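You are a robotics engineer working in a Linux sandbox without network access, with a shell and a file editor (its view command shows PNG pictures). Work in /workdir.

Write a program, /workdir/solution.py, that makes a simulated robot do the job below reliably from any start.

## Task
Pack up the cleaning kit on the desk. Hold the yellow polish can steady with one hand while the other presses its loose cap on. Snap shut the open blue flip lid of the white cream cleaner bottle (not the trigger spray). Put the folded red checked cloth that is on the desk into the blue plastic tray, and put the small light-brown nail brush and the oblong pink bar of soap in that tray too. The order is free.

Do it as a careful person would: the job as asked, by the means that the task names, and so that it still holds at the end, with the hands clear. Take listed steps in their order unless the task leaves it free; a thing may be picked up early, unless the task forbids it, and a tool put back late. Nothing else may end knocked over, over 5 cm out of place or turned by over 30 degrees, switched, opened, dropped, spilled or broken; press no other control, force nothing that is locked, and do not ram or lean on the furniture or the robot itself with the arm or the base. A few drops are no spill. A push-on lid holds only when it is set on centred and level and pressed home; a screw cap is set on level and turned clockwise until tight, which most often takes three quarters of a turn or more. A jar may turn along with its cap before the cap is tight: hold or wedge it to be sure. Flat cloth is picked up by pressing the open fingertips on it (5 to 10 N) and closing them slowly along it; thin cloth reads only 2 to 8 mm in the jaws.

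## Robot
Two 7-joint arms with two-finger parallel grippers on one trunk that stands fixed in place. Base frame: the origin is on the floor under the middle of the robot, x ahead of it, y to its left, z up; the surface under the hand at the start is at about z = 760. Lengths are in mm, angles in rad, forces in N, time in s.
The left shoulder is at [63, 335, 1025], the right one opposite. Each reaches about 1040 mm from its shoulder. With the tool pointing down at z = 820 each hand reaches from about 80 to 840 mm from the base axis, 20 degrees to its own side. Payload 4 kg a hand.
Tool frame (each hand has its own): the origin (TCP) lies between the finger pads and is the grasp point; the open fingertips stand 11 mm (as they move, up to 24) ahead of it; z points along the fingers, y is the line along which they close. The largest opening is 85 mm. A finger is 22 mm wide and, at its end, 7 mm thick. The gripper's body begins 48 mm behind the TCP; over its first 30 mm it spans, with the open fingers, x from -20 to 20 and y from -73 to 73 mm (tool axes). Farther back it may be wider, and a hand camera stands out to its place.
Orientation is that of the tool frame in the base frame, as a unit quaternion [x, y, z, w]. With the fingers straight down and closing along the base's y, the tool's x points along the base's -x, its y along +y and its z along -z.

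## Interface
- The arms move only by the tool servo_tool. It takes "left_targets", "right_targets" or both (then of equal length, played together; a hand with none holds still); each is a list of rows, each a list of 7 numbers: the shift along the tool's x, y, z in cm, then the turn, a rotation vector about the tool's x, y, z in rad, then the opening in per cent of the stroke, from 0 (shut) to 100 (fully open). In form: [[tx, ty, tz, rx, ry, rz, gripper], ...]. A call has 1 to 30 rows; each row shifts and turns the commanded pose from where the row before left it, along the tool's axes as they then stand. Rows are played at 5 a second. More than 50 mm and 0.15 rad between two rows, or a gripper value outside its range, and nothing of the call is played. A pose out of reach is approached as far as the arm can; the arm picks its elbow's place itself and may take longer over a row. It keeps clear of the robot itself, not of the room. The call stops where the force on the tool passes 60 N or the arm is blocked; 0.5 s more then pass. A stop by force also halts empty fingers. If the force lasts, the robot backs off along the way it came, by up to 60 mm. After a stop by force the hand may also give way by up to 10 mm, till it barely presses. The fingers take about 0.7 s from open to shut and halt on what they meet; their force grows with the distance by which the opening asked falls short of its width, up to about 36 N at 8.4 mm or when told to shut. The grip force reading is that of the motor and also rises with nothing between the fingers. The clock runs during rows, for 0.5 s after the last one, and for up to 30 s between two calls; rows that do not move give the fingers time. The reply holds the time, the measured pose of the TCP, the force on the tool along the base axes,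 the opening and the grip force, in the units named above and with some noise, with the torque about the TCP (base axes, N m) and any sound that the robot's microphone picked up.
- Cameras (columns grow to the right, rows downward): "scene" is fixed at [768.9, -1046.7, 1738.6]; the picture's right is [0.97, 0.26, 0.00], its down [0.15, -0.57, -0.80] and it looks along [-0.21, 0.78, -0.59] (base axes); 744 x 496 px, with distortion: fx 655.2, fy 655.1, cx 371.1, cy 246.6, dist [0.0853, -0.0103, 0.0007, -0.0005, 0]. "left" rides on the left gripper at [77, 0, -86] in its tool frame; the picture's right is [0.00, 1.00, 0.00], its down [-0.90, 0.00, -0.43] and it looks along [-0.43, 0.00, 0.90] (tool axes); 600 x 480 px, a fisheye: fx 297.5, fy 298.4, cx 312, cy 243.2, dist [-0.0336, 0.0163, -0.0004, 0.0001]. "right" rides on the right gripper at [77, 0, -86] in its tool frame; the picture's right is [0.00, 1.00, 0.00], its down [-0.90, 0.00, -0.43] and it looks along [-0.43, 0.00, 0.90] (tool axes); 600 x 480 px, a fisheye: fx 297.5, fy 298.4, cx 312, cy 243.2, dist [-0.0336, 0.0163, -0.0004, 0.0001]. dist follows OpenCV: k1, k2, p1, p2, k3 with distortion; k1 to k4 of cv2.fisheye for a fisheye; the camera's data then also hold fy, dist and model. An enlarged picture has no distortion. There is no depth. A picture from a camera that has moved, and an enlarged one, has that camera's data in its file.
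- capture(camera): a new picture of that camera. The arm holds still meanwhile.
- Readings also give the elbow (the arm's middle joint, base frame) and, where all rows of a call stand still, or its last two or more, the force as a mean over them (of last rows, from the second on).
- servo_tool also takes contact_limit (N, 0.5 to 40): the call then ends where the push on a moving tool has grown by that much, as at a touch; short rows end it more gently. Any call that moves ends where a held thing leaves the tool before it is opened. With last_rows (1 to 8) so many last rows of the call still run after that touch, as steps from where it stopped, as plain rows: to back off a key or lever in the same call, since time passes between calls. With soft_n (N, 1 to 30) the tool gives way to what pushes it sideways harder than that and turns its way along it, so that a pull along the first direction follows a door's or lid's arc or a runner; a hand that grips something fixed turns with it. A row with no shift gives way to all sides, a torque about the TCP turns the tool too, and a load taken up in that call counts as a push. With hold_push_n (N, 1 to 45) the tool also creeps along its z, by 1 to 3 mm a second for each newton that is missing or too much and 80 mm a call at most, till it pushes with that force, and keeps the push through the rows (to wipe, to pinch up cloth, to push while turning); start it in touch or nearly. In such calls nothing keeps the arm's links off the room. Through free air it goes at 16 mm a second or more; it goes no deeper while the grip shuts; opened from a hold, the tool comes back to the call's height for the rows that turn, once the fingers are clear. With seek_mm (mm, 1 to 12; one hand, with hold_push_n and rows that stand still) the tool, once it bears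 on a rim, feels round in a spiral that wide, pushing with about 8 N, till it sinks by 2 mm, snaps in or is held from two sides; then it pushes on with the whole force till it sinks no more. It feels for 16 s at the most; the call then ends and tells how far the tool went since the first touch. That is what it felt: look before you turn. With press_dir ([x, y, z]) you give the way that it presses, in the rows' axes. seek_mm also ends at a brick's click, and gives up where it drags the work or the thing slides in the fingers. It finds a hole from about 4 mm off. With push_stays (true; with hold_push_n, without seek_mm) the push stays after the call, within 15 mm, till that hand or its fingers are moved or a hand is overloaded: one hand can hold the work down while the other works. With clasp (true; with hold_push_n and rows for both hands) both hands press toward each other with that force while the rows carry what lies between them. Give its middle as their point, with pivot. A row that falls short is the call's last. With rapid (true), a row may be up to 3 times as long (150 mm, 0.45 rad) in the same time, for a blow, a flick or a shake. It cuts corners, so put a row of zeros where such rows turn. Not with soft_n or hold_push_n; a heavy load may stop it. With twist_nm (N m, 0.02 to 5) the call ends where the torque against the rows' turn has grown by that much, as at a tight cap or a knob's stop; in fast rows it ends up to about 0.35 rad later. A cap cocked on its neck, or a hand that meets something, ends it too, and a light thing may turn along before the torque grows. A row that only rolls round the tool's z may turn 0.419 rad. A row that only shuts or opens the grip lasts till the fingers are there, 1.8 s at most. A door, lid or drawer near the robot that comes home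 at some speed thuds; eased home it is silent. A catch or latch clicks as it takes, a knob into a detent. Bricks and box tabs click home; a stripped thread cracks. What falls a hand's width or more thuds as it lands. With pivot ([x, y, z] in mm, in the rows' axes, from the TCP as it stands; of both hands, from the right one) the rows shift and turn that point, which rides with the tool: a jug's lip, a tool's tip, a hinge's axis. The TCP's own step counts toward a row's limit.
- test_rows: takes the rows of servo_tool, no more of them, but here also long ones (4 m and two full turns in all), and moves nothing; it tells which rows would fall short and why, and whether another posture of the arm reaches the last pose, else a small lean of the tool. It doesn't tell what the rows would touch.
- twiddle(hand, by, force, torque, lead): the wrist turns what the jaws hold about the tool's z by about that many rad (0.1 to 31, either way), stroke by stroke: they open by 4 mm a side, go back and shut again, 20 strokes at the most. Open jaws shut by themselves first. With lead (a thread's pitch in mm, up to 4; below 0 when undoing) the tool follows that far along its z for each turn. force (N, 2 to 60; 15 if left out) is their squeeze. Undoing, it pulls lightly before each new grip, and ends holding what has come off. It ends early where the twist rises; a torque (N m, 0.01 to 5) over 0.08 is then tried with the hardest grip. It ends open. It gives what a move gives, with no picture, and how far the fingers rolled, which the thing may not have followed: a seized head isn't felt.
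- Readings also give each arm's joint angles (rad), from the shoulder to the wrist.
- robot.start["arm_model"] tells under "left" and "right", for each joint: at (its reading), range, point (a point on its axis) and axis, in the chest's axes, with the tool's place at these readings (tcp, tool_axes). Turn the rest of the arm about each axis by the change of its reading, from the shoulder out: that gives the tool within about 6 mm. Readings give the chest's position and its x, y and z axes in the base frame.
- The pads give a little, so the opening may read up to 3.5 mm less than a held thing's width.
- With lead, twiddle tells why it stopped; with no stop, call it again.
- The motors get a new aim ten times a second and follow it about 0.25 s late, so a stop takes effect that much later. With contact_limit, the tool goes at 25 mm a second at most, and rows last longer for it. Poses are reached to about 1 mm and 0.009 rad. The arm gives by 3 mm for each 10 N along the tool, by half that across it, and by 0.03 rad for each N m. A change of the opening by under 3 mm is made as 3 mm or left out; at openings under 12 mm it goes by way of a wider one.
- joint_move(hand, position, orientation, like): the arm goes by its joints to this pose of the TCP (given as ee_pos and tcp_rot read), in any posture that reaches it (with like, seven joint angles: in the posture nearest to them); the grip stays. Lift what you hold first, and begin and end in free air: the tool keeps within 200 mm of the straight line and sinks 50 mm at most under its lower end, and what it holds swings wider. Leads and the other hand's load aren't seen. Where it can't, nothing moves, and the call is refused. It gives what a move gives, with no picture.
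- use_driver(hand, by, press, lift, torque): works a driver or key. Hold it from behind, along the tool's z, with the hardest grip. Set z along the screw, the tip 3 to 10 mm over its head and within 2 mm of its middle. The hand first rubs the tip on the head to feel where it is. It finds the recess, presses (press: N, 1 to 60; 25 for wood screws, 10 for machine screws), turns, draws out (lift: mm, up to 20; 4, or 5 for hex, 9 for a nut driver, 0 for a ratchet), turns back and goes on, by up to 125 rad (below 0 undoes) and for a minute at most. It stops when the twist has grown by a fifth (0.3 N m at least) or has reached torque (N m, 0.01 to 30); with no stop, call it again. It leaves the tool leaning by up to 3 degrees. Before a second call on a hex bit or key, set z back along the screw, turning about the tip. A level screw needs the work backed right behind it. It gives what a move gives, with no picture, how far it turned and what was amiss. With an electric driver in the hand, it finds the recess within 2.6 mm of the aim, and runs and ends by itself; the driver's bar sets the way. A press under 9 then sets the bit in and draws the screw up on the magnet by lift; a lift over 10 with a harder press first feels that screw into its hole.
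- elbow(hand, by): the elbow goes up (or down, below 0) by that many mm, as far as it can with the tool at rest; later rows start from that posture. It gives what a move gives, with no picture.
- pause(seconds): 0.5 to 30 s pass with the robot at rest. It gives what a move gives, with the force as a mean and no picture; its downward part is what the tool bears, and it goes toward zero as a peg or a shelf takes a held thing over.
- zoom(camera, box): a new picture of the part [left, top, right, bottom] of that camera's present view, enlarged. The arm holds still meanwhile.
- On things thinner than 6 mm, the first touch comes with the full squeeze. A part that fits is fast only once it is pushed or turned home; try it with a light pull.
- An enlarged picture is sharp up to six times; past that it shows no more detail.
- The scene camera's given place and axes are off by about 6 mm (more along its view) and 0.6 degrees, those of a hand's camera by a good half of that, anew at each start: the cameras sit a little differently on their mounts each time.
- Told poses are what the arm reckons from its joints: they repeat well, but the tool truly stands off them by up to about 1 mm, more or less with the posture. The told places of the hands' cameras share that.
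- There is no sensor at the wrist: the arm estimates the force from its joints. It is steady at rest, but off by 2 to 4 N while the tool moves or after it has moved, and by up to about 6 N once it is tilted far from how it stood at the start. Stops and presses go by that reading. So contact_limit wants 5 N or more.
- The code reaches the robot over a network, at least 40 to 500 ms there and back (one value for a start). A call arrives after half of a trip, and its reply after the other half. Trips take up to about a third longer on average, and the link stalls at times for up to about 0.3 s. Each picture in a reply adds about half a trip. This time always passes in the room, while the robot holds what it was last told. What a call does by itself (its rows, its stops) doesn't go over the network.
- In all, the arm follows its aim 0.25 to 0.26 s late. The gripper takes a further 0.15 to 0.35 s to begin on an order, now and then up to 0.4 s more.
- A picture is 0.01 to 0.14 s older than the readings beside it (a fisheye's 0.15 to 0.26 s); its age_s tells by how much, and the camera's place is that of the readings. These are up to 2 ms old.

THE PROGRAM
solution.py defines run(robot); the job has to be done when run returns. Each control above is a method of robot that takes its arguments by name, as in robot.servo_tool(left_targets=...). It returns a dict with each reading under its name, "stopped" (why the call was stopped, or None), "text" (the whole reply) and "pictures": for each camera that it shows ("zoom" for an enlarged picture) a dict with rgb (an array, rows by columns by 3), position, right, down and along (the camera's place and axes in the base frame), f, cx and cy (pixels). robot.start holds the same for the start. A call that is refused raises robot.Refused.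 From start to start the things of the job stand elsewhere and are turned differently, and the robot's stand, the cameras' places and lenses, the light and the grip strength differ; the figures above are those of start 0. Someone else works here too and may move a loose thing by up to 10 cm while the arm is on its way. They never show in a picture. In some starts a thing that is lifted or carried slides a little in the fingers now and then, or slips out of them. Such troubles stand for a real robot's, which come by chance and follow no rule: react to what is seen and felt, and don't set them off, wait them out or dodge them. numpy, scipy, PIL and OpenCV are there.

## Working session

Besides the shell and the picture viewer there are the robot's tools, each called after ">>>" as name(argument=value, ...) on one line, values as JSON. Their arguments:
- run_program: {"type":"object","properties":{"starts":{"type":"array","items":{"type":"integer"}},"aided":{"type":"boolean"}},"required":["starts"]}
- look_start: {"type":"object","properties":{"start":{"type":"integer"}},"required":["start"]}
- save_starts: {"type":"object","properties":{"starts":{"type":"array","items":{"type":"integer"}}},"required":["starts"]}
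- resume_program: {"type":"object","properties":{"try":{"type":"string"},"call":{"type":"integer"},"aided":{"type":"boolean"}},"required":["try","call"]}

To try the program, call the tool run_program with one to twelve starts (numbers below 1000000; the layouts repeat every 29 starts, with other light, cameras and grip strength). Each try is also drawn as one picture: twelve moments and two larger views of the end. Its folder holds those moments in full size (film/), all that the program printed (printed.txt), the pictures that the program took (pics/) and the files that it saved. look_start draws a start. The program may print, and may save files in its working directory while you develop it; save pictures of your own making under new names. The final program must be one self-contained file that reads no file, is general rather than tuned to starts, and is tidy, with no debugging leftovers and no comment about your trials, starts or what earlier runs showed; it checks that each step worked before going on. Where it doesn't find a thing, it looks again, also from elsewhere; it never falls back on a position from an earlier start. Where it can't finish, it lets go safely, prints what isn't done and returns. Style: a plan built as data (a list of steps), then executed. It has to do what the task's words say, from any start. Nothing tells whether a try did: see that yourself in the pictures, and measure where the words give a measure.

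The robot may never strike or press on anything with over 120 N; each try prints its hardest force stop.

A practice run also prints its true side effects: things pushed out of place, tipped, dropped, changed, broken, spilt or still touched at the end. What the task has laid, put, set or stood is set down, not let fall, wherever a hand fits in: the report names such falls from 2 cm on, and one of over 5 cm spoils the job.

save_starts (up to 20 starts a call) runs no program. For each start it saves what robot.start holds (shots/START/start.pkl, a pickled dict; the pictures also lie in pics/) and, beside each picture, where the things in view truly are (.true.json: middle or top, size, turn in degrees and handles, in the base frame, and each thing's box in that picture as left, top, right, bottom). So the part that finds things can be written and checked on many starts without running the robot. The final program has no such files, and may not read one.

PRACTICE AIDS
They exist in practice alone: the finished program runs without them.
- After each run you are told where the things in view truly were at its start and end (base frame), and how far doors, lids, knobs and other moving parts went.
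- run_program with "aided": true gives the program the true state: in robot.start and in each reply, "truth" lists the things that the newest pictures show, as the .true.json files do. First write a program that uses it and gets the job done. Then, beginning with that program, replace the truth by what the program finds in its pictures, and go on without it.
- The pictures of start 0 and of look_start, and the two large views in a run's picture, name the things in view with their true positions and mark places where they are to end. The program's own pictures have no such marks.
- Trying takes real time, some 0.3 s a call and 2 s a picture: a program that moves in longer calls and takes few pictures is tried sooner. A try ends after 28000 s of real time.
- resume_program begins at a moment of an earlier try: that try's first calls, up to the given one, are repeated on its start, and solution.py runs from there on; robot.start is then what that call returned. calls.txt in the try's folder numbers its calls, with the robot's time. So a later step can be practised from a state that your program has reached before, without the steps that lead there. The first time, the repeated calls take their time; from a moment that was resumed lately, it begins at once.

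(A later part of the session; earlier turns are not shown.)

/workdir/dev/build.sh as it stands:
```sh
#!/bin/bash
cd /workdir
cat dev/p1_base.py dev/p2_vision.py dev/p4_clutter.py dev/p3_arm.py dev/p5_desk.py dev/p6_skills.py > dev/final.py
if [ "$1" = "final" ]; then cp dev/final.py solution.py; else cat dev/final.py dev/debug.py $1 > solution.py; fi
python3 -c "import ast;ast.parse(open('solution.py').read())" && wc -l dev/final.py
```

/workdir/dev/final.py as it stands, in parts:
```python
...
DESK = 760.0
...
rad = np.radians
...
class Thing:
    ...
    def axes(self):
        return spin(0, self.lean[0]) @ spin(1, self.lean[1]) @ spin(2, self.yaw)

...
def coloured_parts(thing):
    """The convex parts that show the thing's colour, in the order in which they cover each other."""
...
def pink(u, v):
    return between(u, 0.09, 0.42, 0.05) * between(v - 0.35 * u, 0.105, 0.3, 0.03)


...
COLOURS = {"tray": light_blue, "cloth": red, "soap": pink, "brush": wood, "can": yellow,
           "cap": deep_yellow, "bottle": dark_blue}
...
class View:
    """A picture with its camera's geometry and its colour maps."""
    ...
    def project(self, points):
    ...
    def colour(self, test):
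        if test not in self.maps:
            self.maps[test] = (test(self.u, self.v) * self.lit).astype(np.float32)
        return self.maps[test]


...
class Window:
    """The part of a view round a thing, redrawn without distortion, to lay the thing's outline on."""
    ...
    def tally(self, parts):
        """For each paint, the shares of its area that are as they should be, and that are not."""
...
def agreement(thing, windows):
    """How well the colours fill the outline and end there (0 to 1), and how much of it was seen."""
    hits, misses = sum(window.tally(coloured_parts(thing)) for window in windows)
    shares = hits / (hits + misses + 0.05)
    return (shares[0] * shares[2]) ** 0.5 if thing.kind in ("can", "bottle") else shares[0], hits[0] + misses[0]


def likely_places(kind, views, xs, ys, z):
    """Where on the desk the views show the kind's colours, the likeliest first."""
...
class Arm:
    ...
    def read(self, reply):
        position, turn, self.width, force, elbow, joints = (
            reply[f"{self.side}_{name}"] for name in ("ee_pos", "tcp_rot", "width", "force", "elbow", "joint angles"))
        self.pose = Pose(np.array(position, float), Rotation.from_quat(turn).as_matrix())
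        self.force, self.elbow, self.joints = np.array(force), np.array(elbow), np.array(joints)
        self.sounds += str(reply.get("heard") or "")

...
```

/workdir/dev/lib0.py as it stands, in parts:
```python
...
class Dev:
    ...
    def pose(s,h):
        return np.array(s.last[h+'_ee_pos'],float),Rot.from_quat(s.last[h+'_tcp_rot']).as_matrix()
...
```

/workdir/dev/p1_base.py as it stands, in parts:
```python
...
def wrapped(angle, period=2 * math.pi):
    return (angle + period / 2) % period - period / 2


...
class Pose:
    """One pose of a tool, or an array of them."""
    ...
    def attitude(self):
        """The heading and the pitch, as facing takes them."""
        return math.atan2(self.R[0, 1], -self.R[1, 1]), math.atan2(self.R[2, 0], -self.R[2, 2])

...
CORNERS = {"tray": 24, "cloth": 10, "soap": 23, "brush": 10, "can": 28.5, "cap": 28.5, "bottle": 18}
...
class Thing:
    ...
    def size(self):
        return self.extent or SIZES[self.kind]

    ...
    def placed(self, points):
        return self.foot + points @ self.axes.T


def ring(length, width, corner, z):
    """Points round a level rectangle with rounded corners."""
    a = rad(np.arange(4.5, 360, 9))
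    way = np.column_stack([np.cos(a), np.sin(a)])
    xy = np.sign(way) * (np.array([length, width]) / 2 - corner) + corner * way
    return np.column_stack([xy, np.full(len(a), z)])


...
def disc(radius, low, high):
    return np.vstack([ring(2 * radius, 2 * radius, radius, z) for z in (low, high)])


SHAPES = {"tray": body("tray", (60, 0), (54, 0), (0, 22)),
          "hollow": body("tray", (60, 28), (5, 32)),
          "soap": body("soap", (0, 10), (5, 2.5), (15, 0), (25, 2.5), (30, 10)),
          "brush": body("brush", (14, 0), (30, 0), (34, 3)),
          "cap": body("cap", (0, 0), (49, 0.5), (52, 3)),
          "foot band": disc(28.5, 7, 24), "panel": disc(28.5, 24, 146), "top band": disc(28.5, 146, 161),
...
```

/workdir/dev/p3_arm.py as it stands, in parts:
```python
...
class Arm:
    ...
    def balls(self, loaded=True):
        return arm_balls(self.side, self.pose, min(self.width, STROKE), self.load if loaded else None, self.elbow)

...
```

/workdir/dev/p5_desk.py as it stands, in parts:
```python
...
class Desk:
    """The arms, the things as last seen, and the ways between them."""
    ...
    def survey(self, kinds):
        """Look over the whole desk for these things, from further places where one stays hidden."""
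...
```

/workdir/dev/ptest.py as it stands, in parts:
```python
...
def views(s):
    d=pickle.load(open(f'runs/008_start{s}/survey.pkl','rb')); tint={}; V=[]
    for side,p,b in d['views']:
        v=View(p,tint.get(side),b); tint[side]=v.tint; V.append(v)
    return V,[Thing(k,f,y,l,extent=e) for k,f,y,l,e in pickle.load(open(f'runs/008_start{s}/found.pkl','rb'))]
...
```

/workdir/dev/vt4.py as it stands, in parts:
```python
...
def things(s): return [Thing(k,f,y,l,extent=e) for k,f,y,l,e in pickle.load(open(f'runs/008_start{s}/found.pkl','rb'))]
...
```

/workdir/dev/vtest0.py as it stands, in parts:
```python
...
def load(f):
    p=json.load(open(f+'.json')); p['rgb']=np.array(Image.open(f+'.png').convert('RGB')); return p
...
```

```bash
cd /workdir && cat > dev/debug.py <<'EOF'


# ---- DEV ONLY
import pickle, time, traceback
_NAMES=dict(can='furniture polish can',cap='lid',bottle='cream cleaner',cloth='checked cloth',tray='blue plastic tray',brush='nail brush',soap='bar of soap')
_T={}; _LOG=[]; _VIEWS=[]; _S={'n':0,'t':0}
def _log(*a): _LOG.append(' '.join(str(x) for x in a))
def _r(v,n=0): return str(np.round(np.asarray(v,float),n).tolist()).replace('.0,',',').replace('.0]',']').replace(' ','')
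class _Spy:
    def __init__(s,r): s._r=r; s.start=r.start; s.Refused=r.Refused
    def __getattr__(s,name):
        f=getattr(s._r,name)
        def g(**k):
            r=f(**k); _S['n']+=1
            for t in r.get('truth') or []: _T[t['name']]=dict(t,n=_S['n'])
            h=k.get('hand') or k.get('camera') or ('left' if 'left_targets' in k else 'right')
            if h+'_ee_pos' in r:
                _S['t']=r['clock']; P=Pose(np.array(r[h+'_ee_pos']),Rotation.from_quat(r[h+'_tcp_rot']).as_matrix())
                o={a:b for a,b in k.items() if a in('contact_limit','hold_push_n')}
                _log(f"#{_S['n']} t{r['clock']:.0f} {h[0]} {'swing' if name=='joint_move' else len(k.get(h+'_targets',[]))}",*o.values(),_r(P.p,1),_r(np.degrees(P.attitude())),'F'+_r(r[h+'_force']),f"w{r[h+'_width']}",'J'+_r(r[h+'_joint angles'][2:],1),
                     ('STOP '+r['stopped'][:110].replace('the force on the tool changed by as much as was asked; the commanded','touch')) if r['stopped'] else '',('HEARD '+str(r['heard'])) if r.get('heard') else '')
            return r
        return g
def _tr(k):
    t=_T.get(_NAMES[k]); return t and {a:b for a,b in t.items() if a in('centre','yaw','tilt','foot_top_z','n')}
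_note=Desk.note
def _note2(self,kind,views,near=None):
    others=[e for e in self.things.values() if e.kind!=kind]; t=_note(self,kind,views,near); tr=_T.get(_NAMES[kind]); e=''
    if t and tr:
        e='err'+_r(t.foot[:2]-np.array(tr['centre'][:2]))+' %.0fd'%wrapped(np.degrees(t.yaw)-tr.get('yaw',0)-(90 if kind in('tray','bottle') else 0),360 if kind=='bottle' else 180)*(kind not in('can','cap','cloth'))+f" z{tr['centre'][2]:.0f} tilt{tr.get('tilt')}"
    q='' if not t else _r(t.size) if kind=='cloth' else 'q%.2f'%agreement(t,[Window(v,t,others,20) for v in views])[0]
    _log(f"   see#{_S['n']}",kind,len(views),_r(t.foot[:2]) if t else f'NONE {_tr(kind)}',f'{np.degrees(t.yaw):.0f}' if t else '',f'lid{np.degrees(t.lid):.0f}' if t and kind=='bottle' else '',q,e); return t
Desk.note=_note2
def _look(self,arm):
    picture=self.robot.capture(camera=arm.side)['pictures'][arm.side]; balls=np.vstack([e.balls(loaded=False) for e in self.arms.values()])
    view=View(picture,arm.tint,balls); arm.tint=view.tint
    _VIEWS.append(dict(n=_S['n'],side=arm.side,picture={a:b for a,b in picture.items() if a!='rgb'},jpg=cv2.imencode('.png',picture['rgb'])[1],tint=view.tint,balls=balls,truth=dict(_T),things={k:(t.foot,t.yaw,t.lid,t.extent) for k,t in self.things.items()},poses={s:(a.pose.p,a.pose.R) for s,a in self.arms.items()}))
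    return view
Desk.look=_look
_cc=cap_and_can
def cap_and_can(desk,holder,cap):
    r=_cc(desk,holder,cap); _log('   can/cap',[(_r(t.foot,1),_r(np.degrees(t.lean))) for t in r],'truth',_tr('can'),_tr('cap')); return r
_attempt=attempt
def attempt(desk,action):
    _log('==',getattr(action,'__name__',''),f'cpu{time.process_time():.0f}')
    def a(d):
        try: action(d)
        except (Trouble,desk.robot.Refused) as e: _log('TROUBLE',e); raise
    return _attempt(desk,a)
_run=run
def run(robot):
    try: _run(_Spy(robot))
    except Exception: _log(traceback.format_exc()); raise
    finally:
        open('log.txt','w').write('\n'.join(_LOG)+'\n'); pickle.dump(_VIEWS,open('views.pkl','wb'))
EOF
dev/build.sh
```

```text
1340 dev/final.py
```

>>> run_program(starts=[0], aided=true)

```text
start 0: the program ran to its end; ended at 323 s after 132 calls; force stops 0; side effects: none; picture: runs/009_start0/film.png
truly, at the start (base frame, mm): furniture polish can middle [682.0, -107.0, 857.0], turned 76.0 degrees; cream cleaner flip lid middle [570.0, -330.0, 987.0], turned to 80.0 degrees (shut 0.0, open 150.0); checked cloth middle [468.0, 177.0, 765.0], its own corners [[565.0, 81.0, 761.0], [553.0, 81.0, 768.0], [568.0, 123.0, 766.0], [564.0, 98.0, 764.0]], 25% lying open; blue plastic tray middle [443.0, -113.0, 790.0], turned -68.0 degrees; nail brush middle [795.0, 96.0, 777.0], turned 132.0 degrees; bar of soap middle [743.0, 220.0, 775.0], turned -20.0 degrees; cream cleaner middle [570.0, -350.0, 863.0], turned 0.0 degrees
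truly, at the end (base frame, mm): furniture polish can middle [682.0, -107.0, 857.0], turned 76.0 degrees; cream cleaner flip lid middle [570.0, -350.0, 970.0], turned to -0.0 degrees (shut 0.0, open 150.0); checked cloth middle [382.0, -28.0, 789.0], its own corners [[438.0, -26.0, 765.0], [435.0, -25.0, 767.0], [466.0, -56.0, 765.0], [470.0, -87.0, 769.0]], 14% lying open; blue plastic tray middle [429.0, -84.0, 790.0], turned -70.0 degrees; nail brush middle [387.0, -150.0, 781.0], turned 170.0 degrees; bar of soap middle [503.0, -98.0, 779.0], turned -133.0 degrees; cream cleaner middle [570.0, -350.0, 863.0], turned 0.0 degrees
truly, parts that move: cream cleaner flip lid turns from 0 (shut) to 150 (open) degrees: 80 at the start, -0 to 80 on the way, -0 at the end; spray bottle trigger turns from 0 (shut) to 20 (open) degrees: -0 at the start, -0 to -0 on the way, -0 at the end
the tray does not stay put
the cloth is not quite where it was
the cloth is not quite where it was
the can can't be held where it is needed
the can can't be held where it is needed
the can can't be held where it is needed
the can can't be held where it is needed
Not done: press the cap on the can
```

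```bash
cd /workdir && cut -c1-170 runs/009_start0/log.txt
```

```text
== get_ready cpu0
#1 t8 r swing [440,-340.3,1130.2] [5,36] F[2,-3,-1] w85.3 J[0,2,-0.1,0.8,0.3]  
#2 t19 l swing [439.9,119.6,1129.7] [-5,36] F[2,-0,-0] w85.3 J[-0.1,1.8,0.5,0.9,-0.9]  
#5 t22 l 8 [640.4,300.8,1130.9] [0,28] F[2,-1,-1] w85.3 J[0.3,1.4,-0.1,1,0]  
#7 t26 r 9 [641,-140.3,1130.7] [5,28] F[4,-4,-0] w85.3 J[-0.3,1.2,0.3,1.1,-0.4]  
   see#8 can 4 [952,572] 0  q0.50 err[270,679] z857 tilt0
   see#8 bottle 4 [567,-350] -88 lid0 q0.80 err[-3,0] -178d z863 tilt0
   see#8 cap 4 [751,-193] 0  q0.64 err[1,-3] z786 tilt0
   see#8 tray 4 [439,-112] 23  q0.82 err[-4,1] 1d z790 tilt0
   see#8 cloth 4 [475,176] 5  [183,196,30] err[7,-1] z765 tiltNone
   see#8 soap 4 [743,217] 160  q0.85 err[0,-3] -0d z775 tilt0
   see#8 brush 4 [796,93] -49  q0.85 err[1,-3] -1d z777 tilt0
== shut_lid cpu4
#9 t33 l 8 [429.1,430,1130.1] [-12,25] F[2,-2,-1] w85.3 J[0.4,1.8,-0.2,1.1,0.7]  
#10 t35 l swing [429.5,430.1,1129.9] [-12,25] F[2,-2,-2] w85.3 J[0,1.8,-0.3,1.1,0.8]  
#11 t38 r 8 [475.5,-333.7,1065.4] [-10,46] F[4,-3,-2] w85.3 J[-0.1,2.3,0.6,0.3,-0.8]  
#13 t42 r 9 [507,-421.4,1065.2] [50,46] F[2,-1,-1] w85.3 J[1.4,1.8,0.3,0.9,0.9]  
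   see#14 bottle 2 [571,-353] 94 lid78 q0.82 err[1,-3] 4d z863 tilt0
#15 t46 r 10 [568.5,-305.1,1068.9] [4,-0] F[-0,-1,-1] w85.3 J[2.2,1.2,0.5,1.6,-0.3]  
   see#16 bottle 1 [566,-347] 93 lid0 q0.59 err[-4,3] 3d z863 tilt0
#17 t49 r 2 [568.2,-305,1068.9] [4,-0] F[-1,-1,-2] w0.0 J[2.2,1.2,0.5,1.6,-0.3]  
#18 t52 r 12 14 [568.3,-305.9,1014.1] [4,-0] F[0,-0,-3] w0.0 J[2.2,1.3,0.5,1.4,-0.3]  
#19 t57 r 22 15 [571,-354.4,1002.2] [4,0] F[1,-1,-0] w0.0 J[2.2,1.3,0.5,1.4,-0.3]  
#20 t60 r 15 15 [571.1,-353.9,1001.6] [4,0] F[2,0,2] w0.0 J[2.2,1.3,0.5,1.4,-0.3] STOP stopped in row 8 (right hand): touch pose now l 
#21 t64 r 15 28 [571.4,-354.7,999.2] [4,1] F[-1,-2,3] w0.0 J[2.2,1.4,0.5,1.4,-0.3] STOP stopped in row 14 (right hand): touch pose now  HEARD click
#22 t65 r 4 [571.1,-354.6,1058.4] [4,0] F[0,-2,-2] w0.0 J[2.2,1.2,0.5,1.5,-0.2]  
#23 t67 r 2 [571.1,-354.4,1058.5] [4,0] F[0,-2,-2] w85.3 J[2.2,1.2,0.5,1.5,-0.2]  
#24 t70 r 8 [478.8,-336.7,1065.7] [-10,46] F[2,-2,-1] w85.3 J[2.4,2.3,-0.7,0.4,0.6]  
#26 t74 r 9 [511.6,-424.7,1064.5] [50,46] F[2,-1,-0] w85.3 J[2.6,1.8,-0.7,1.2,1.9]  
   see#27 bottle 2 [571,-353] -91 lid0 q0.85 err[1,-3] 179d z863 tilt0
== stow_cloth cpu7
#28 t78 r 7 [429.4,-459.4,1130.5] [12,25] F[2,-2,-1] w85.3 J[2.6,1.8,-0.4,1.2,1]  
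#29 t85 r swing [430,-460.4,1130] [12,25] F[1,-2,-1] w85.3 J[0,1.7,-0.3,1.2,0.9]  
#30 t88 l 10 [475.7,174.8,935.4] [5,0] F[3,1,2] w85.3 J[-0.3,1.7,0.1,1,-0.6]  
   see#31 cloth 1 [473,177] 5  [181,198,30] err[5,0] z765 tiltNone
#32 t93 l 17 14 [472.4,178,854.7] [4,-0] F[2,0,1] w85.3 J[-0.2,1.8,0.2,0.8,-0.6]  
   see#33 cloth 1 [473,178] 5  [182,194,30] err[5,1] z765 tiltNone
#34 t96 l 10 14 [473.5,178.1,804.6] [5,-0] F[1,-0,-0] w85.3 J[-0.2,1.8,0.2,0.7,-0.6]  
#35 t100 l 13 6 [474.3,177.4,774.5] [5,-0] F[1,1,1] w85.3 J[-0.2,1.9,0.2,0.6,-0.6] STOP stopped in row 13 (left hand): touch pose now l 
#36 t101 l 3 8 [474.1,176.9,773.8] [5,0] F[-0,1,8] w85.7 J[-0.2,1.9,0.2,0.6,-0.6]  
#37 t112 l 23 8 [475.2,177,787.9] [5,0] F[-0,1,8] w7.6 J[-0.2,1.9,0.2,0.6,-0.6]  
#38 t115 l 12 [475.4,177.8,953.9] [4,-0] F[2,0,-1] w7.2 J[-0.3,1.6,0.1,1.1,-0.5]  
#39 t116 l 1 [475,176.8,957.9] [4,0] F[2,1,-0] w7.2 J[-0.3,1.6,0.1,1.1,-0.5]  
#40 t120 l 15 [391.1,-132.6,982.2] [-67,0] F[3,2,-2] w6.8 J[-0.6,1.1,0.4,1.4,-0]  
   see#42 tray 2 [414,-95] 111  q0.68 err[-29,18] 89d z790 tilt0
#43 t125 l 13 [393.4,-45.1,982.9] [21,0] F[3,0,-1] w6.8 J[-0.2,1.4,0.1,1.2,-1.3]  
   see#45 tray 2 [440,-117] 21  q0.74 err[-3,-4] -1d z790 tilt0
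#46 t131 l 17 [389.7,-138.2,981.8] [-69,0] F[1,-1,-1] w6.5 J[-0.5,1.1,0.4,1.4,0]  
   see#48 tray 2 [412,-96] 112  q0.69 err[-31,17] -90d z790 tilt0
#49 t137 l 14 [391.8,-45.3,981] [22,0] F[-1,-1,-2] w6.5 J[-0.2,1.4,0.1,1.2,-1.3]  
   see#51 tray 2 [441,-118] 22  q0.75 err[-2,-5] 0d z790 tilt0
TROUBLE the tray does not stay put
== let_go cpu12
#52 t145 l 30 6 [392.6,-45.6,890.5] [22,0] F[0,1,-1] w6.5 J[-0.2,1.5,0.1,1,-1.3]  
#53 t152 l 30 6 [393.2,-45.3,801.9] [22,0] F[0,-2,1] w6.8 J[-0.1,1.6,0.1,0.8,-1.4]  
#54 t153 l 11 6 [393.5,-45.9,800.3] [22,0] F[0,-1,1] w6.8 J[-0.1,1.6,0.1,0.8,-1.4] STOP stopped in row 3 (left hand): touch pose now li 
#55 t155 l 11 6 [393.3,-46,799.9] [22,0] F[1,0,3] w6.8 J[-0.1,1.6,0.1,0.8,-1.4] STOP stopped in row 3 (left hand): touch pose now li 
#56 t157 l 2 [393.1,-45.5,798.8] [22,0] F[2,1,-0] w85.3 J[-0.1,1.6,0.1,0.8,-1.4]  
#57 t159 l 5 [393.1,-45,869.5] [22,0] F[2,1,-0] w85.3 J[-0.2,1.6,0.1,0.9,-1.3]  
#58 t160 l 2 [393,-44.9,869] [22,0] F[2,1,-0] w85.3 J[-0.1,1.6,0.1,0.9,-1.3]  
#59 t161 r 2 [429.9,-460.4,1130.1] [12,25] F[2,-1,1] w85.3 J[0,1.7,-0.3,1.2,0.9]  
== stow_cloth cpu12
#60 t166 l 16 [430.1,431.2,1128.8] [-12,25] F[1,-1,-1] w85.3 J[0.4,1.8,-0.2,1.1,0.7]  
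#61 t168 l swing [430.2,430.3,1130.2] [-12,25] F[1,-1,-1] w85.3 J[0.1,1.8,-0.3,1.1,0.8]  
#62 t170 r 4 [440.2,-340,1129.7] [5,36] F[2,-2,-0] w85.3 J[-0.2,2,-0.3,0.8,0.4]  
#64 t173 l 9 [440.2,120,1130] [-5,36] F[4,0,-0] w85.3 J[-1.1,1.8,0.3,0.9,-0.7]  
#66 t176 l 8 [640.8,298.8,1128.8] [-0,28] F[2,-1,-1] w85.3 J[-0.9,1.3,0.5,1.1,-0.4]  
#68 t181 r 9 [639.5,-140.3,1131.5] [5,28] F[-0,-2,-2] w85.3 J[-0.6,1.2,0.5,1.1,-0.6]  
   see#69 can 4 [947,565] 0  q0.48 err[265,672] z857 tilt0
   see#69 bottle 4 [568,-353] 268 lid0 q0.82 err[-2,-3] 178d z863 tilt0
   see#69 cap 4 [751,-192] 0  q0.64 err[1,-2] z786 tilt0
   see#69 tray 4 [424,-81] 199  q0.78 err[-5,3] -1d z790 tilt0
   see#69 cloth 4 [371,-23] 16  [196,161,30] err[-11,5] z789 tiltNone
   see#69 soap 4 [744,217] 161  q0.85 err[1,-3] 1d z775 tilt0
   see#69 brush 4 [796,93] -50  q0.85 err[1,-3] -2d z777 tilt0
#70 t189 r 11 [431.5,-458.7,1129.2] [12,25] F[2,-2,-0] w85.3 J[-0.4,1.7,-0.4,1.2,0.9]  
#71 t193 l 14 [371,-22.2,935.2] [-74,-0] F[3,1,0] w85.3 J[-1.1,1.6,0.7,1.3,-0.1]  
   see#72 cloth 1 [383,-19] 90  [164,180,30] err[1,9] z789 tiltNone
#73 t198 l 17 14 [382.3,-19,855.3] [-74,-0] F[2,0,-0] w85.3 J[-1,1.7,0.8,1.1,-0.2]  
   see#74 cloth 1 [356,18] 21  [195,239,30] err[-26,46] z789 tiltNone
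TROUBLE the cloth is not quite where it was
== let_go cpu18
#75 t199 l 2 [382.5,-19,855.6] [-74,-0] F[2,1,-0] w85.3 J[-1,1.7,0.8,1.1,-0.2]  
#76 t201 r 2 [431.4,-458.9,1129.2] [12,25] F[2,-2,-0] w85.3 J[-0.4,1.7,-0.4,1.2,0.9]  
== stow_cloth cpu18
#77 t205 l 16 [430.8,431.9,1128] [-12,25] F[2,0,-1] w85.3 J[-2,1.7,0.5,1.2,0]  
#78 t211 l swing [429.8,430.3,1130.1] [-12,25] F[1,0,-1] w85.3 J[0,1.8,-0.3,1.1,0.8]  
#79 t216 r 15 [355.2,16.1,935.8] [21,0] F[1,-2,-0] w85.3 J[-0.9,1.6,0.5,1.1,-1]  
   see#80 cloth 1 [383,-37] 16  [182,131,30] err[1,-9] z789 tiltNone
TROUBLE the cloth is not quite where it was
== let_go cpu18
#81 t218 l 2 [430,430,1129.9] [-12,25] F[2,0,-1] w85.3 J[0,1.8,-0.3,1.1,0.8]  
#82 t220 r 2 [354.8,17.2,935.7] [21,0] F[0,-2,0] w85.3 J[-0.9,1.6,0.5,1.1,-1]  
== <lambda> cpu18
#83 t225 r 15 [429.4,-460.4,1131.4] [12,25] F[2,-2,-0] w85.3 J[-0.3,1.7,-0.4,1.2,0.9]  
#84 t226 l 2 [430,430.1,1129.9] [-12,25] F[1,0,-1] w85.3 J[0,1.8,-0.3,1.1,0.8]  
#85 t230 l 13 [724.1,222.2,871] [-19,12] F[2,-0,-2] w85.3 J[-0.1,1.1,0,1,0.2]  
   see#86 soap 1 [740,219] 160  q0.78 err[-3,-1] -0d z775 tilt0
#87 t234 l 10 14 [730.6,222.5,822.3] [-20,12] F[1,1,-1] w85.3 J[-0.1,1.1,0,0.9,0.2]  
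   see#88 soap 1 [739,219] 161  q0.68 err[-4,-1] 1d z775 tilt0
#89 t237 l 8 14 [737.7,220.1,783.2] [-19,12] F[2,-0,-1] w85.3 J[-0.1,1.1,0,0.8,0.2]  
#90 t239 l 2 [737.8,220.2,784.2] [-19,12] F[2,-0,-0] w53.6 J[-0.1,1.1,0,0.8,0.2]  
#91 t240 l 3 [737.9,220.4,828.1] [-19,12] F[1,0,-2] w53.6 J[-0.1,1.1,0,0.9,0.2]  
#92 t246 l 20 [500.4,-96.4,860.1] [-130,12] F[3,1,-2] w53.6 J[-0.6,1.1,0.3,1.2,1.4]  
   see#94 tray 2 [430,-76] 17  q0.77 err[1,8] -3d z790 tilt0
#95 t249 l 1 [506.2,-93.3,861.3] [-133,12] F[2,0,-2] w53.6 J[-0.6,1.1,0.3,1.2,1.4]  
   see#97 tray 2 [429,-81] 20  q0.76 err[0,3] -0d z790 tilt0
#98 t254 l 12 10 [506.6,-93.8,806.2] [-133,12] F[1,1,0] w53.6 J[-0.6,1.1,0.4,1.1,1.4]  
#99 t257 l 11 6 [507,-93.9,788.2] [-133,12] F[1,1,-0] w53.6 J[-0.6,1.1,0.4,1.1,1.4] STOP stopped in row 10 (left hand): touch pose now l 
#100 t258 l 2 [507,-93.9,788.2] [-133,12] F[1,1,-1] w67.7 J[-0.6,1.1,0.4,1.1,1.4]  
#101 t260 l 5 [506.5,-93.8,862.9] [-133,12] F[1,-1,-1] w67.7 J[-0.6,1.1,0.3,1.2,1.4]  
#102 t262 l 2 [506.5,-93.5,863.2] [-133,12] F[1,-1,-1] w85.3 J[-0.6,1.1,0.3,1.2,1.4]  
#103 t266 l 13 [480.3,-71.3,959.9] [-44,10] F[1,1,0] w85.3 J[-0.2,1.3,0.1,1,-0.1]  
   see#104 soap 1 [502,-96] 47  q0.80 err[-1,1] 0d z779 tilt0
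== <lambda> cpu22
#105 t269 l 2 [479.8,-71.7,960] [-44,10] F[1,1,1] w72.4 J[-0.2,1.3,0.1,1,-0.1]  
#106 t272 l 11 [772,123.5,870.1] [-50,24] F[1,-0,-1] w72.4 J[-0.4,0.9,0,0.9,0.7]  
   see#107 brush 1 [795,97] -49  q0.90 err[-0,1] -1d z777 tilt0
#108 t275 l 10 14 [783.7,111.4,822.5] [-49,24] F[4,-0,-0] w72.4 J[-0.3,0.9,0.1,0.8,0.7]  
   see#109 brush 1 [793,97] -48  q0.90 err[-2,1] 0d z777 tilt0
#110 t278 l 8 14 [790.9,97.8,787.2] [-48,24] F[0,1,0] w72.4 J[-0.3,0.9,0.1,0.8,0.6]  
#111 t281 l 2 [790.9,98.1,787.6] [-48,24] F[0,1,0] w36.0 J[-0.3,0.9,0.1,0.8,0.6]  
#112 t282 l 3 [790.8,97.5,832.7] [-48,24] F[2,-0,-0] w36.0 J[-0.3,0.9,0.1,0.9,0.6]  
#113 t288 l 22 [384.4,-150.8,863.2] [-10,24] F[2,1,-2] w35.6 J[0.4,1.6,0.2,0.6,-1.1]  
   see#115 tray 2 [423,-83] 19  q0.80 err[-6,1] -1d z790 tilt0
#116 t293 l 11 10 [381,-150.1,809.8] [-10,24] F[2,0,-1] w35.6 J[0.4,1.7,0.2,0.5,-1.1]  
#117 t295 l 11 6 [381.2,-151,790.9] [-10,24] F[0,0,-0] w35.6 J[0.4,1.7,0.2,0.4,-1.1] STOP stopped in row 10 (left hand): touch pose now l 
#118 t297 l 2 [381.1,-150.6,790.8] [-10,24] F[0,-0,-1] w50.4 J[0.4,1.7,0.2,0.4,-1.1]  
#119 t299 l 5 [381.1,-150.4,866.2] [-10,24] F[2,-0,-2] w50.4 J[0.4,1.6,0.2,0.6,-1.1]  
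#120 t300 l 2 [381.2,-150.6,866] [-10,24] F[2,-0,-2] w85.3 J[0.4,1.6,0.2,0.6,-1.1]  
#121 t303 l 7 [365.3,-121.2,960.8] [-56,10] F[1,-1,-3] w85.3 J[-0.1,1.5,0.1,1,-0]  
   see#122 brush 1 [385,-148] -11  q0.79 err[-2,2] -1d z781 tilt0
== cap_can cpu25
TROUBLE the can can't be held where it is needed
== let_go cpu25
#123 t305 l 2 [365.2,-121.5,960.3] [-56,10] F[1,-1,-2] w85.3 J[-0.1,1.5,0.1,1,-0]  
#124 t306 r 2 [429.7,-459.6,1131.4] [12,25] F[1,-2,-1] w85.3 J[-0.3,1.7,-0.3,1.2,0.9]  
== cap_can cpu25
TROUBLE the can can't be held where it is needed
== let_go cpu26
#125 t308 l 2 [365.2,-121.5,960.3] [-56,10] F[1,-1,-2] w85.3 J[-0.1,1.5,0.1,1,-0]  
#126 t309 r 2 [429.7,-459.6,1131.4] [12,25] F[1,-1,-1] w85.3 J[-0.3,1.7,-0.3,1.2,0.9]  
== cap_can cpu26
TROUBLE the can can't be held where it is needed
== let_go cpu26
#127 t311 l 2 [365.2,-121.5,960.3] [-56,10] F[1,-1,-2] w85.3 J[-0.1,1.5,0.1,1,-0]  
#128 t312 r 2 [429.7,-459.6,1131.4] [12,25] F[1,-2,-1] w85.3 J[-0.3,1.7,-0.3,1.2,0.9]  
== cap_can cpu26
TROUBLE the can can't be held where it is needed
== let_go cpu26
#129 t314 l 2 [365.2,-121.5,960.3] [-56,10] F[1,-1,-2] w85.3 J[-0.1,1.5,0.1,1,-0]  
#130 t315 r 2 [429.7,-459.6,1131.4] [12,25] F[1,-1,-1] w85.3 J[-0.3,1.7,-0.3,1.2,0.9]  
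== <lambda> cpu26
#131 t320 l 17 [428.9,430.5,1130.2] [-12,25] F[1,-1,0] w85.3 J[0.6,1.8,-0.2,1.1,0.6]  
#132 t323 l swing [430,430,1130.2] [-12,25] F[2,-0,-2] w85.3 J[0.1,1.8,-0.3,1.1,0.8]  
== <lambda> cpu27
```

View /workdir/runs/009_start0/film.png

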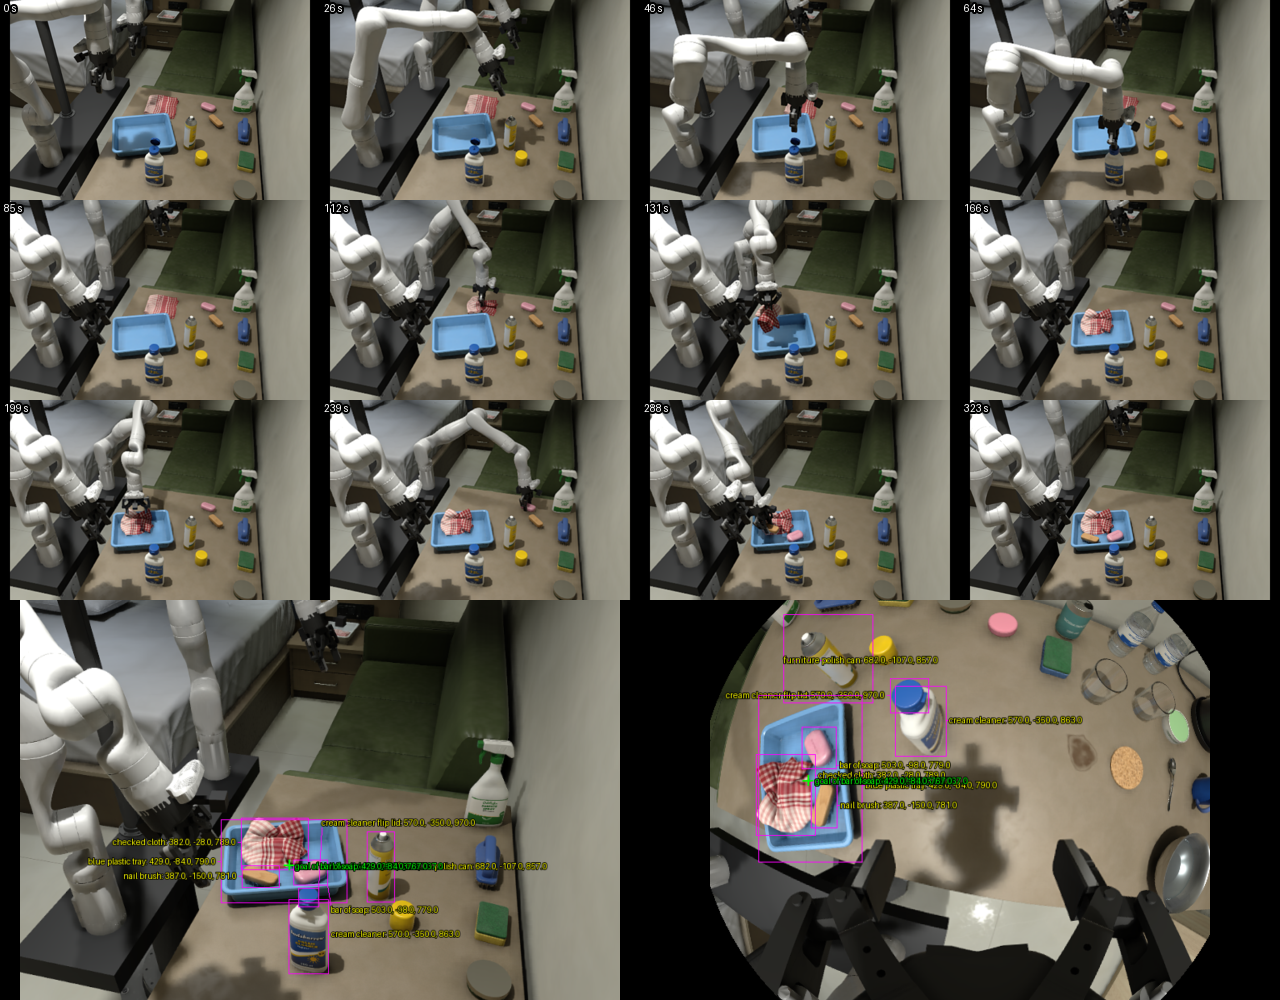

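```bash
cd /workdir && cat > dev/vlib.py <<'EOF'
import sys,time,pickle,glob; sys.path.insert(0,'.')
exec(open('dev/final.py').read())
NAMES=dict(can='furniture polish can',cap='lid',bottle='cream cleaner',cloth='checked cloth',tray='blue plastic tray',brush='nail brush',soap='bar of soap')
def runviews(run,ns=None):
    out={}
    for d in pickle.load(open(f'runs/{run}/views.pkl','rb')):
        if ns is not None and d['n'] not in ns: continue
        p=dict(d['picture'],rgb=cv2.imdecode(d['jpg'],1)); v=View(p,d['tint'],d['balls']); v.rgb=p['rgb']; v.d=d; out[d['n']]=v
    return out
def tthing(T,k):
    tr=T[NAMES[k]]; z=tr['foot_top_z'][0] if 'foot_top_z' in tr else 760.
    return Thing(k,np.array([*tr['centre'][:2],z]),rad(tr.get('yaw',0)+(90 if k in('tray','bottle') else 0)),rad(80))
def crop(v,thing,S=150,pad=1.3,more=()):
    u=v.project(np.vstack([q for q,_ in coloured_parts(thing)])); u=np.clip(u,0,[600,480]); m=(u.max(0)+u.min(0))/2; h=int((u.max(0)-u.min(0)).max()*pad)+4
    s=S/h; M=np.array([[s,0,S/2-s*m[0]],[0,s,S/2-s*m[1]]])
    a=cv2.warpAffine(v.rgb,M,(S,S),flags=cv2.INTER_CUBIC)
    mp=(np.dstack([v.colour(COLOURS[thing.kind]),v.colour(white)*.6,(1-v.open)*.7])*255).astype(np.uint8); b=cv2.warpAffine(mp,M,(S,S))
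    for t in (thing,*more):
      for pts,_ in coloured_parts(t):
        q=(pts-v.origin)@v.axes.T; hull=cv2.convexHull((q[:,:2]/np.maximum(q[:,2:],1)).astype(np.float32),returnPoints=False)[:,0]
        P=pts[hull]; P=np.vstack([np.linspace(x,y,8) for x,y in zip(P,np.roll(P,-1,0))])
        cv2.polylines(b,[np.round((v.project(P)*s+M[:,2])*16).astype(np.int32)],True,(255,255,255) if t is thing else (255,255,0),1,cv2.LINE_AA,4)
    return np.hstack([a,b])
def sheet(ims,cols,f='view/a.png'):
    ims=list(ims)+[0*ims[0]]*(-len(ims)%cols)
    cv2.imwrite(f,np.vstack([np.hstack(ims[i:i+cols]) for i in range(0,len(ims),cols)])[...,::-1])
EOF
cat > dev/vt5.py <<'EOF'
exec(open('dev/vlib.py').read())
V=runviews('009_start0'); S=[V[n] for n in sorted(V)[:4]]; T=S[-1].d['truth']
t=tthing(T,'can'); print(likely_places('can',S,(250,1080),(-620,600),DESK)); W=[Window(v,t,(),20) for v in S]; print(agreement(t,W),[w.tally(coloured_parts(t)).round(2).tolist() for w in W])
ims=[crop(v,t) for v in S]+[crop(v,tthing(T,'cap')) for v in S]
ims+=[crop(V[n],tthing(V[n].d['truth'],k)) for n,k in((86,'soap'),(88,'soap'),(109,'brush'),(16,'bottle'),(41,'tray'),(42,'tray'),(93,'tray'),(94,'tray'))]
sheet(ims,4)
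EOF
python3 dev/vt5.py
```

```text
[[858. 428. 760.]
 [946. 588. 760.]
 [586. 444. 760.]
 [442. 524. 760.]]
(np.float64(0.4655044242185477), np.float64(4.115451127639972)) [[[0.45, 0.09, 0.36], [0.59, 0.1, 0.14]], [[0.56, 0.09, 0.36], [0.44, 0.17, 0.16]], [[0.51, 0.11, 0.34], [0.57, 0.18, 0.17]], [[0.0, 0.03, 0.18], [1.0, 0.22, 0.32]]]
```

View /workdir/view/a.png

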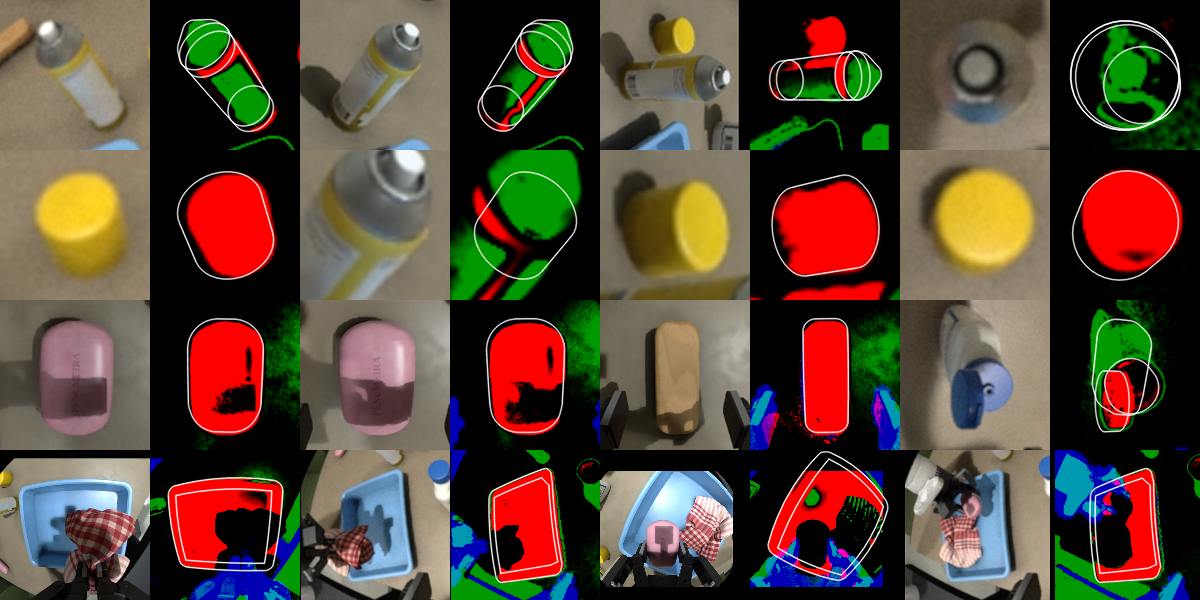

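```bash
cd /workdir && cat > dev/vt6.py <<'EOF'
exec(open('dev/vlib.py').read())
def allviews():
    for s in [1,2,3,7,9,11,12,14,15,16]:
        d=pickle.load(open(f'runs/008_start{s}/survey.pkl','rb')); tint={}
        for side,p,b in d['views']+d['bottle']:
            v=View(p,tint.get(side),b); tint[side]=v.tint; yield v,d['truth']
    for r in sys.argv[1:]:
        for v in runviews(r).values():
            if len(v.d['truth'])>=8: yield v,v.d['truth']
S={k:[] for k in('soap','cloth','brush','cap','band','tray','bottle','sofa','desk','roundpink','dome','scrub')}
def hull(v,pts):
    m=np.zeros(v.u.shape,np.uint8); q=(pts-v.origin)@v.axes.T
    if (q[:,2]>10).all(): cv2.fillConvexPoly(m,cv2.convexHull(v.project(pts).astype(np.int32)),1)
    return m
for v,T in allviews():
    th={k:tthing(T,k) for k in NAMES}; b=th['bottle'].foot
    M={k:hull(v,t.placed(np.vstack([ring(*t.size[:2],CORNERS[k],z) for z in(0,t.size[2]+(40 if k=='bottle' else 0))]))) for k,t in th.items()}
    def add(name,m,excl=(),er=5):
        m=cv2.erode(m,np.ones((er,er)))
        for k in excl: m=m&(1-cv2.dilate(M[k],np.ones((7,7))))
        i=np.flatnonzero((m>0)&(v.open>.95))
        if len(i): i=np.random.choice(i,min(len(i),400),replace=False); S[name].append(np.column_stack([v.u.ravel()[i],v.v.ravel()[i],v.light.ravel()[i]]))
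    for k in('soap','brush','cap'): add(k,hull(v,th[k].placed(SHAPES[k])),['can','bottle'],7)
    if T['checked cloth']['centre'][2]<770: add('cloth',hull(v,th['cloth'].placed(ring(160,160,10,10))),['tray','can','bottle'])
    add('tray',hull(v,th['tray'].placed(ring(280,230,24,58))),['cloth','soap','brush','can','bottle'])
    add('bottle',hull(v,th['bottle'].placed(SHAPES['neck'])))
    add('dome',hull(v,th['can'].placed(SHAPES['dome'])))
    add('band',hull(v,th['can'].placed(disc(28,20,160)))&(1-hull(v,th['can'].placed(SHAPES['dome']))),['cap'])
    add('sofa',hull(v,b+ring(300,100,10,0)+[100,800,0]),['can'])
    add('scrub',hull(v,b+ring(30,80,10,40)+[370,397,0]),['can'])
    add('desk',hull(v,b+ring(330,700,10,0)+[120,330,0]),list(NAMES))
ims=[]
for k,L in S.items():
    if not L: continue
    A=np.vstack(L); im=np.zeros((400,400,3),np.float32)
    c={'cap':(0,-1.2,3),'band':(0,-.6,2.4),'tray':(-.5,.4,1.6),'bottle':(-.7,.7,2.4),'sofa':(-.2,-.2,1.2),'scrub':(-.7,.7,2.4)}.get(k,(0.15,0,1.0)); sc=400/c[2]
    uu,vv=np.meshgrid((np.arange(400)-200)/sc+c[0],(200-np.arange(400))/sc+c[1])
    test=dict(COLOURS,band=yellow,sofa=yellow,desk=desk_brown,dome=white,scrub=dark_blue).get(k); im[...,2]=test(uu,vv)*110
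    if k=='cloth': im[...,2]+=pink(uu,vv)*60
    for ch,sel in((0,A[:,2]<75),(1,A[:,2]>=75)):
        H=np.histogram2d((c[1]-A[sel,1])*sc+200,(A[sel,0]-c[0])*sc+200,400,[[0,400]]*2)[0]; im[...,ch]=np.clip(np.log1p(cv2.GaussianBlur(H,(0,0),1)*3)*110,0,255)
    im=im.astype(np.uint8); st=.1 if c[2]<1.5 else .5 if c[2]>2 else .2
    for g in np.arange(-3,3,st):
        x=int((g-c[0])*sc+200); y=int((c[1]-g)*sc+200); cv2.line(im,(x,392),(x,400),(255,255,255)); cv2.putText(im,f'{g:.1f}',(x-10,388),0,.33,(255,255,255)); cv2.line(im,(0,y),(6,y),(255,255,255)); cv2.putText(im,f'{g:.1f}',(8,y+3),0,.33,(255,255,255))
    cv2.putText(im,k,(300,20),0,.6,(255,255,255)); ims.append(im)
sheet(ims,4)
EOF
python3 dev/vt6.py 009_start0
```

```text
Traceback (most recent call last):
  File "/workdir/dev/vt6.py", line 16, in <module>
    th={k:tthing(T,k) for k in NAMES}; b=th['bottle'].foot
          ~~~~~~^^^^^
  File "<string>", line 11, in tthing
KeyError: 'lid'
```

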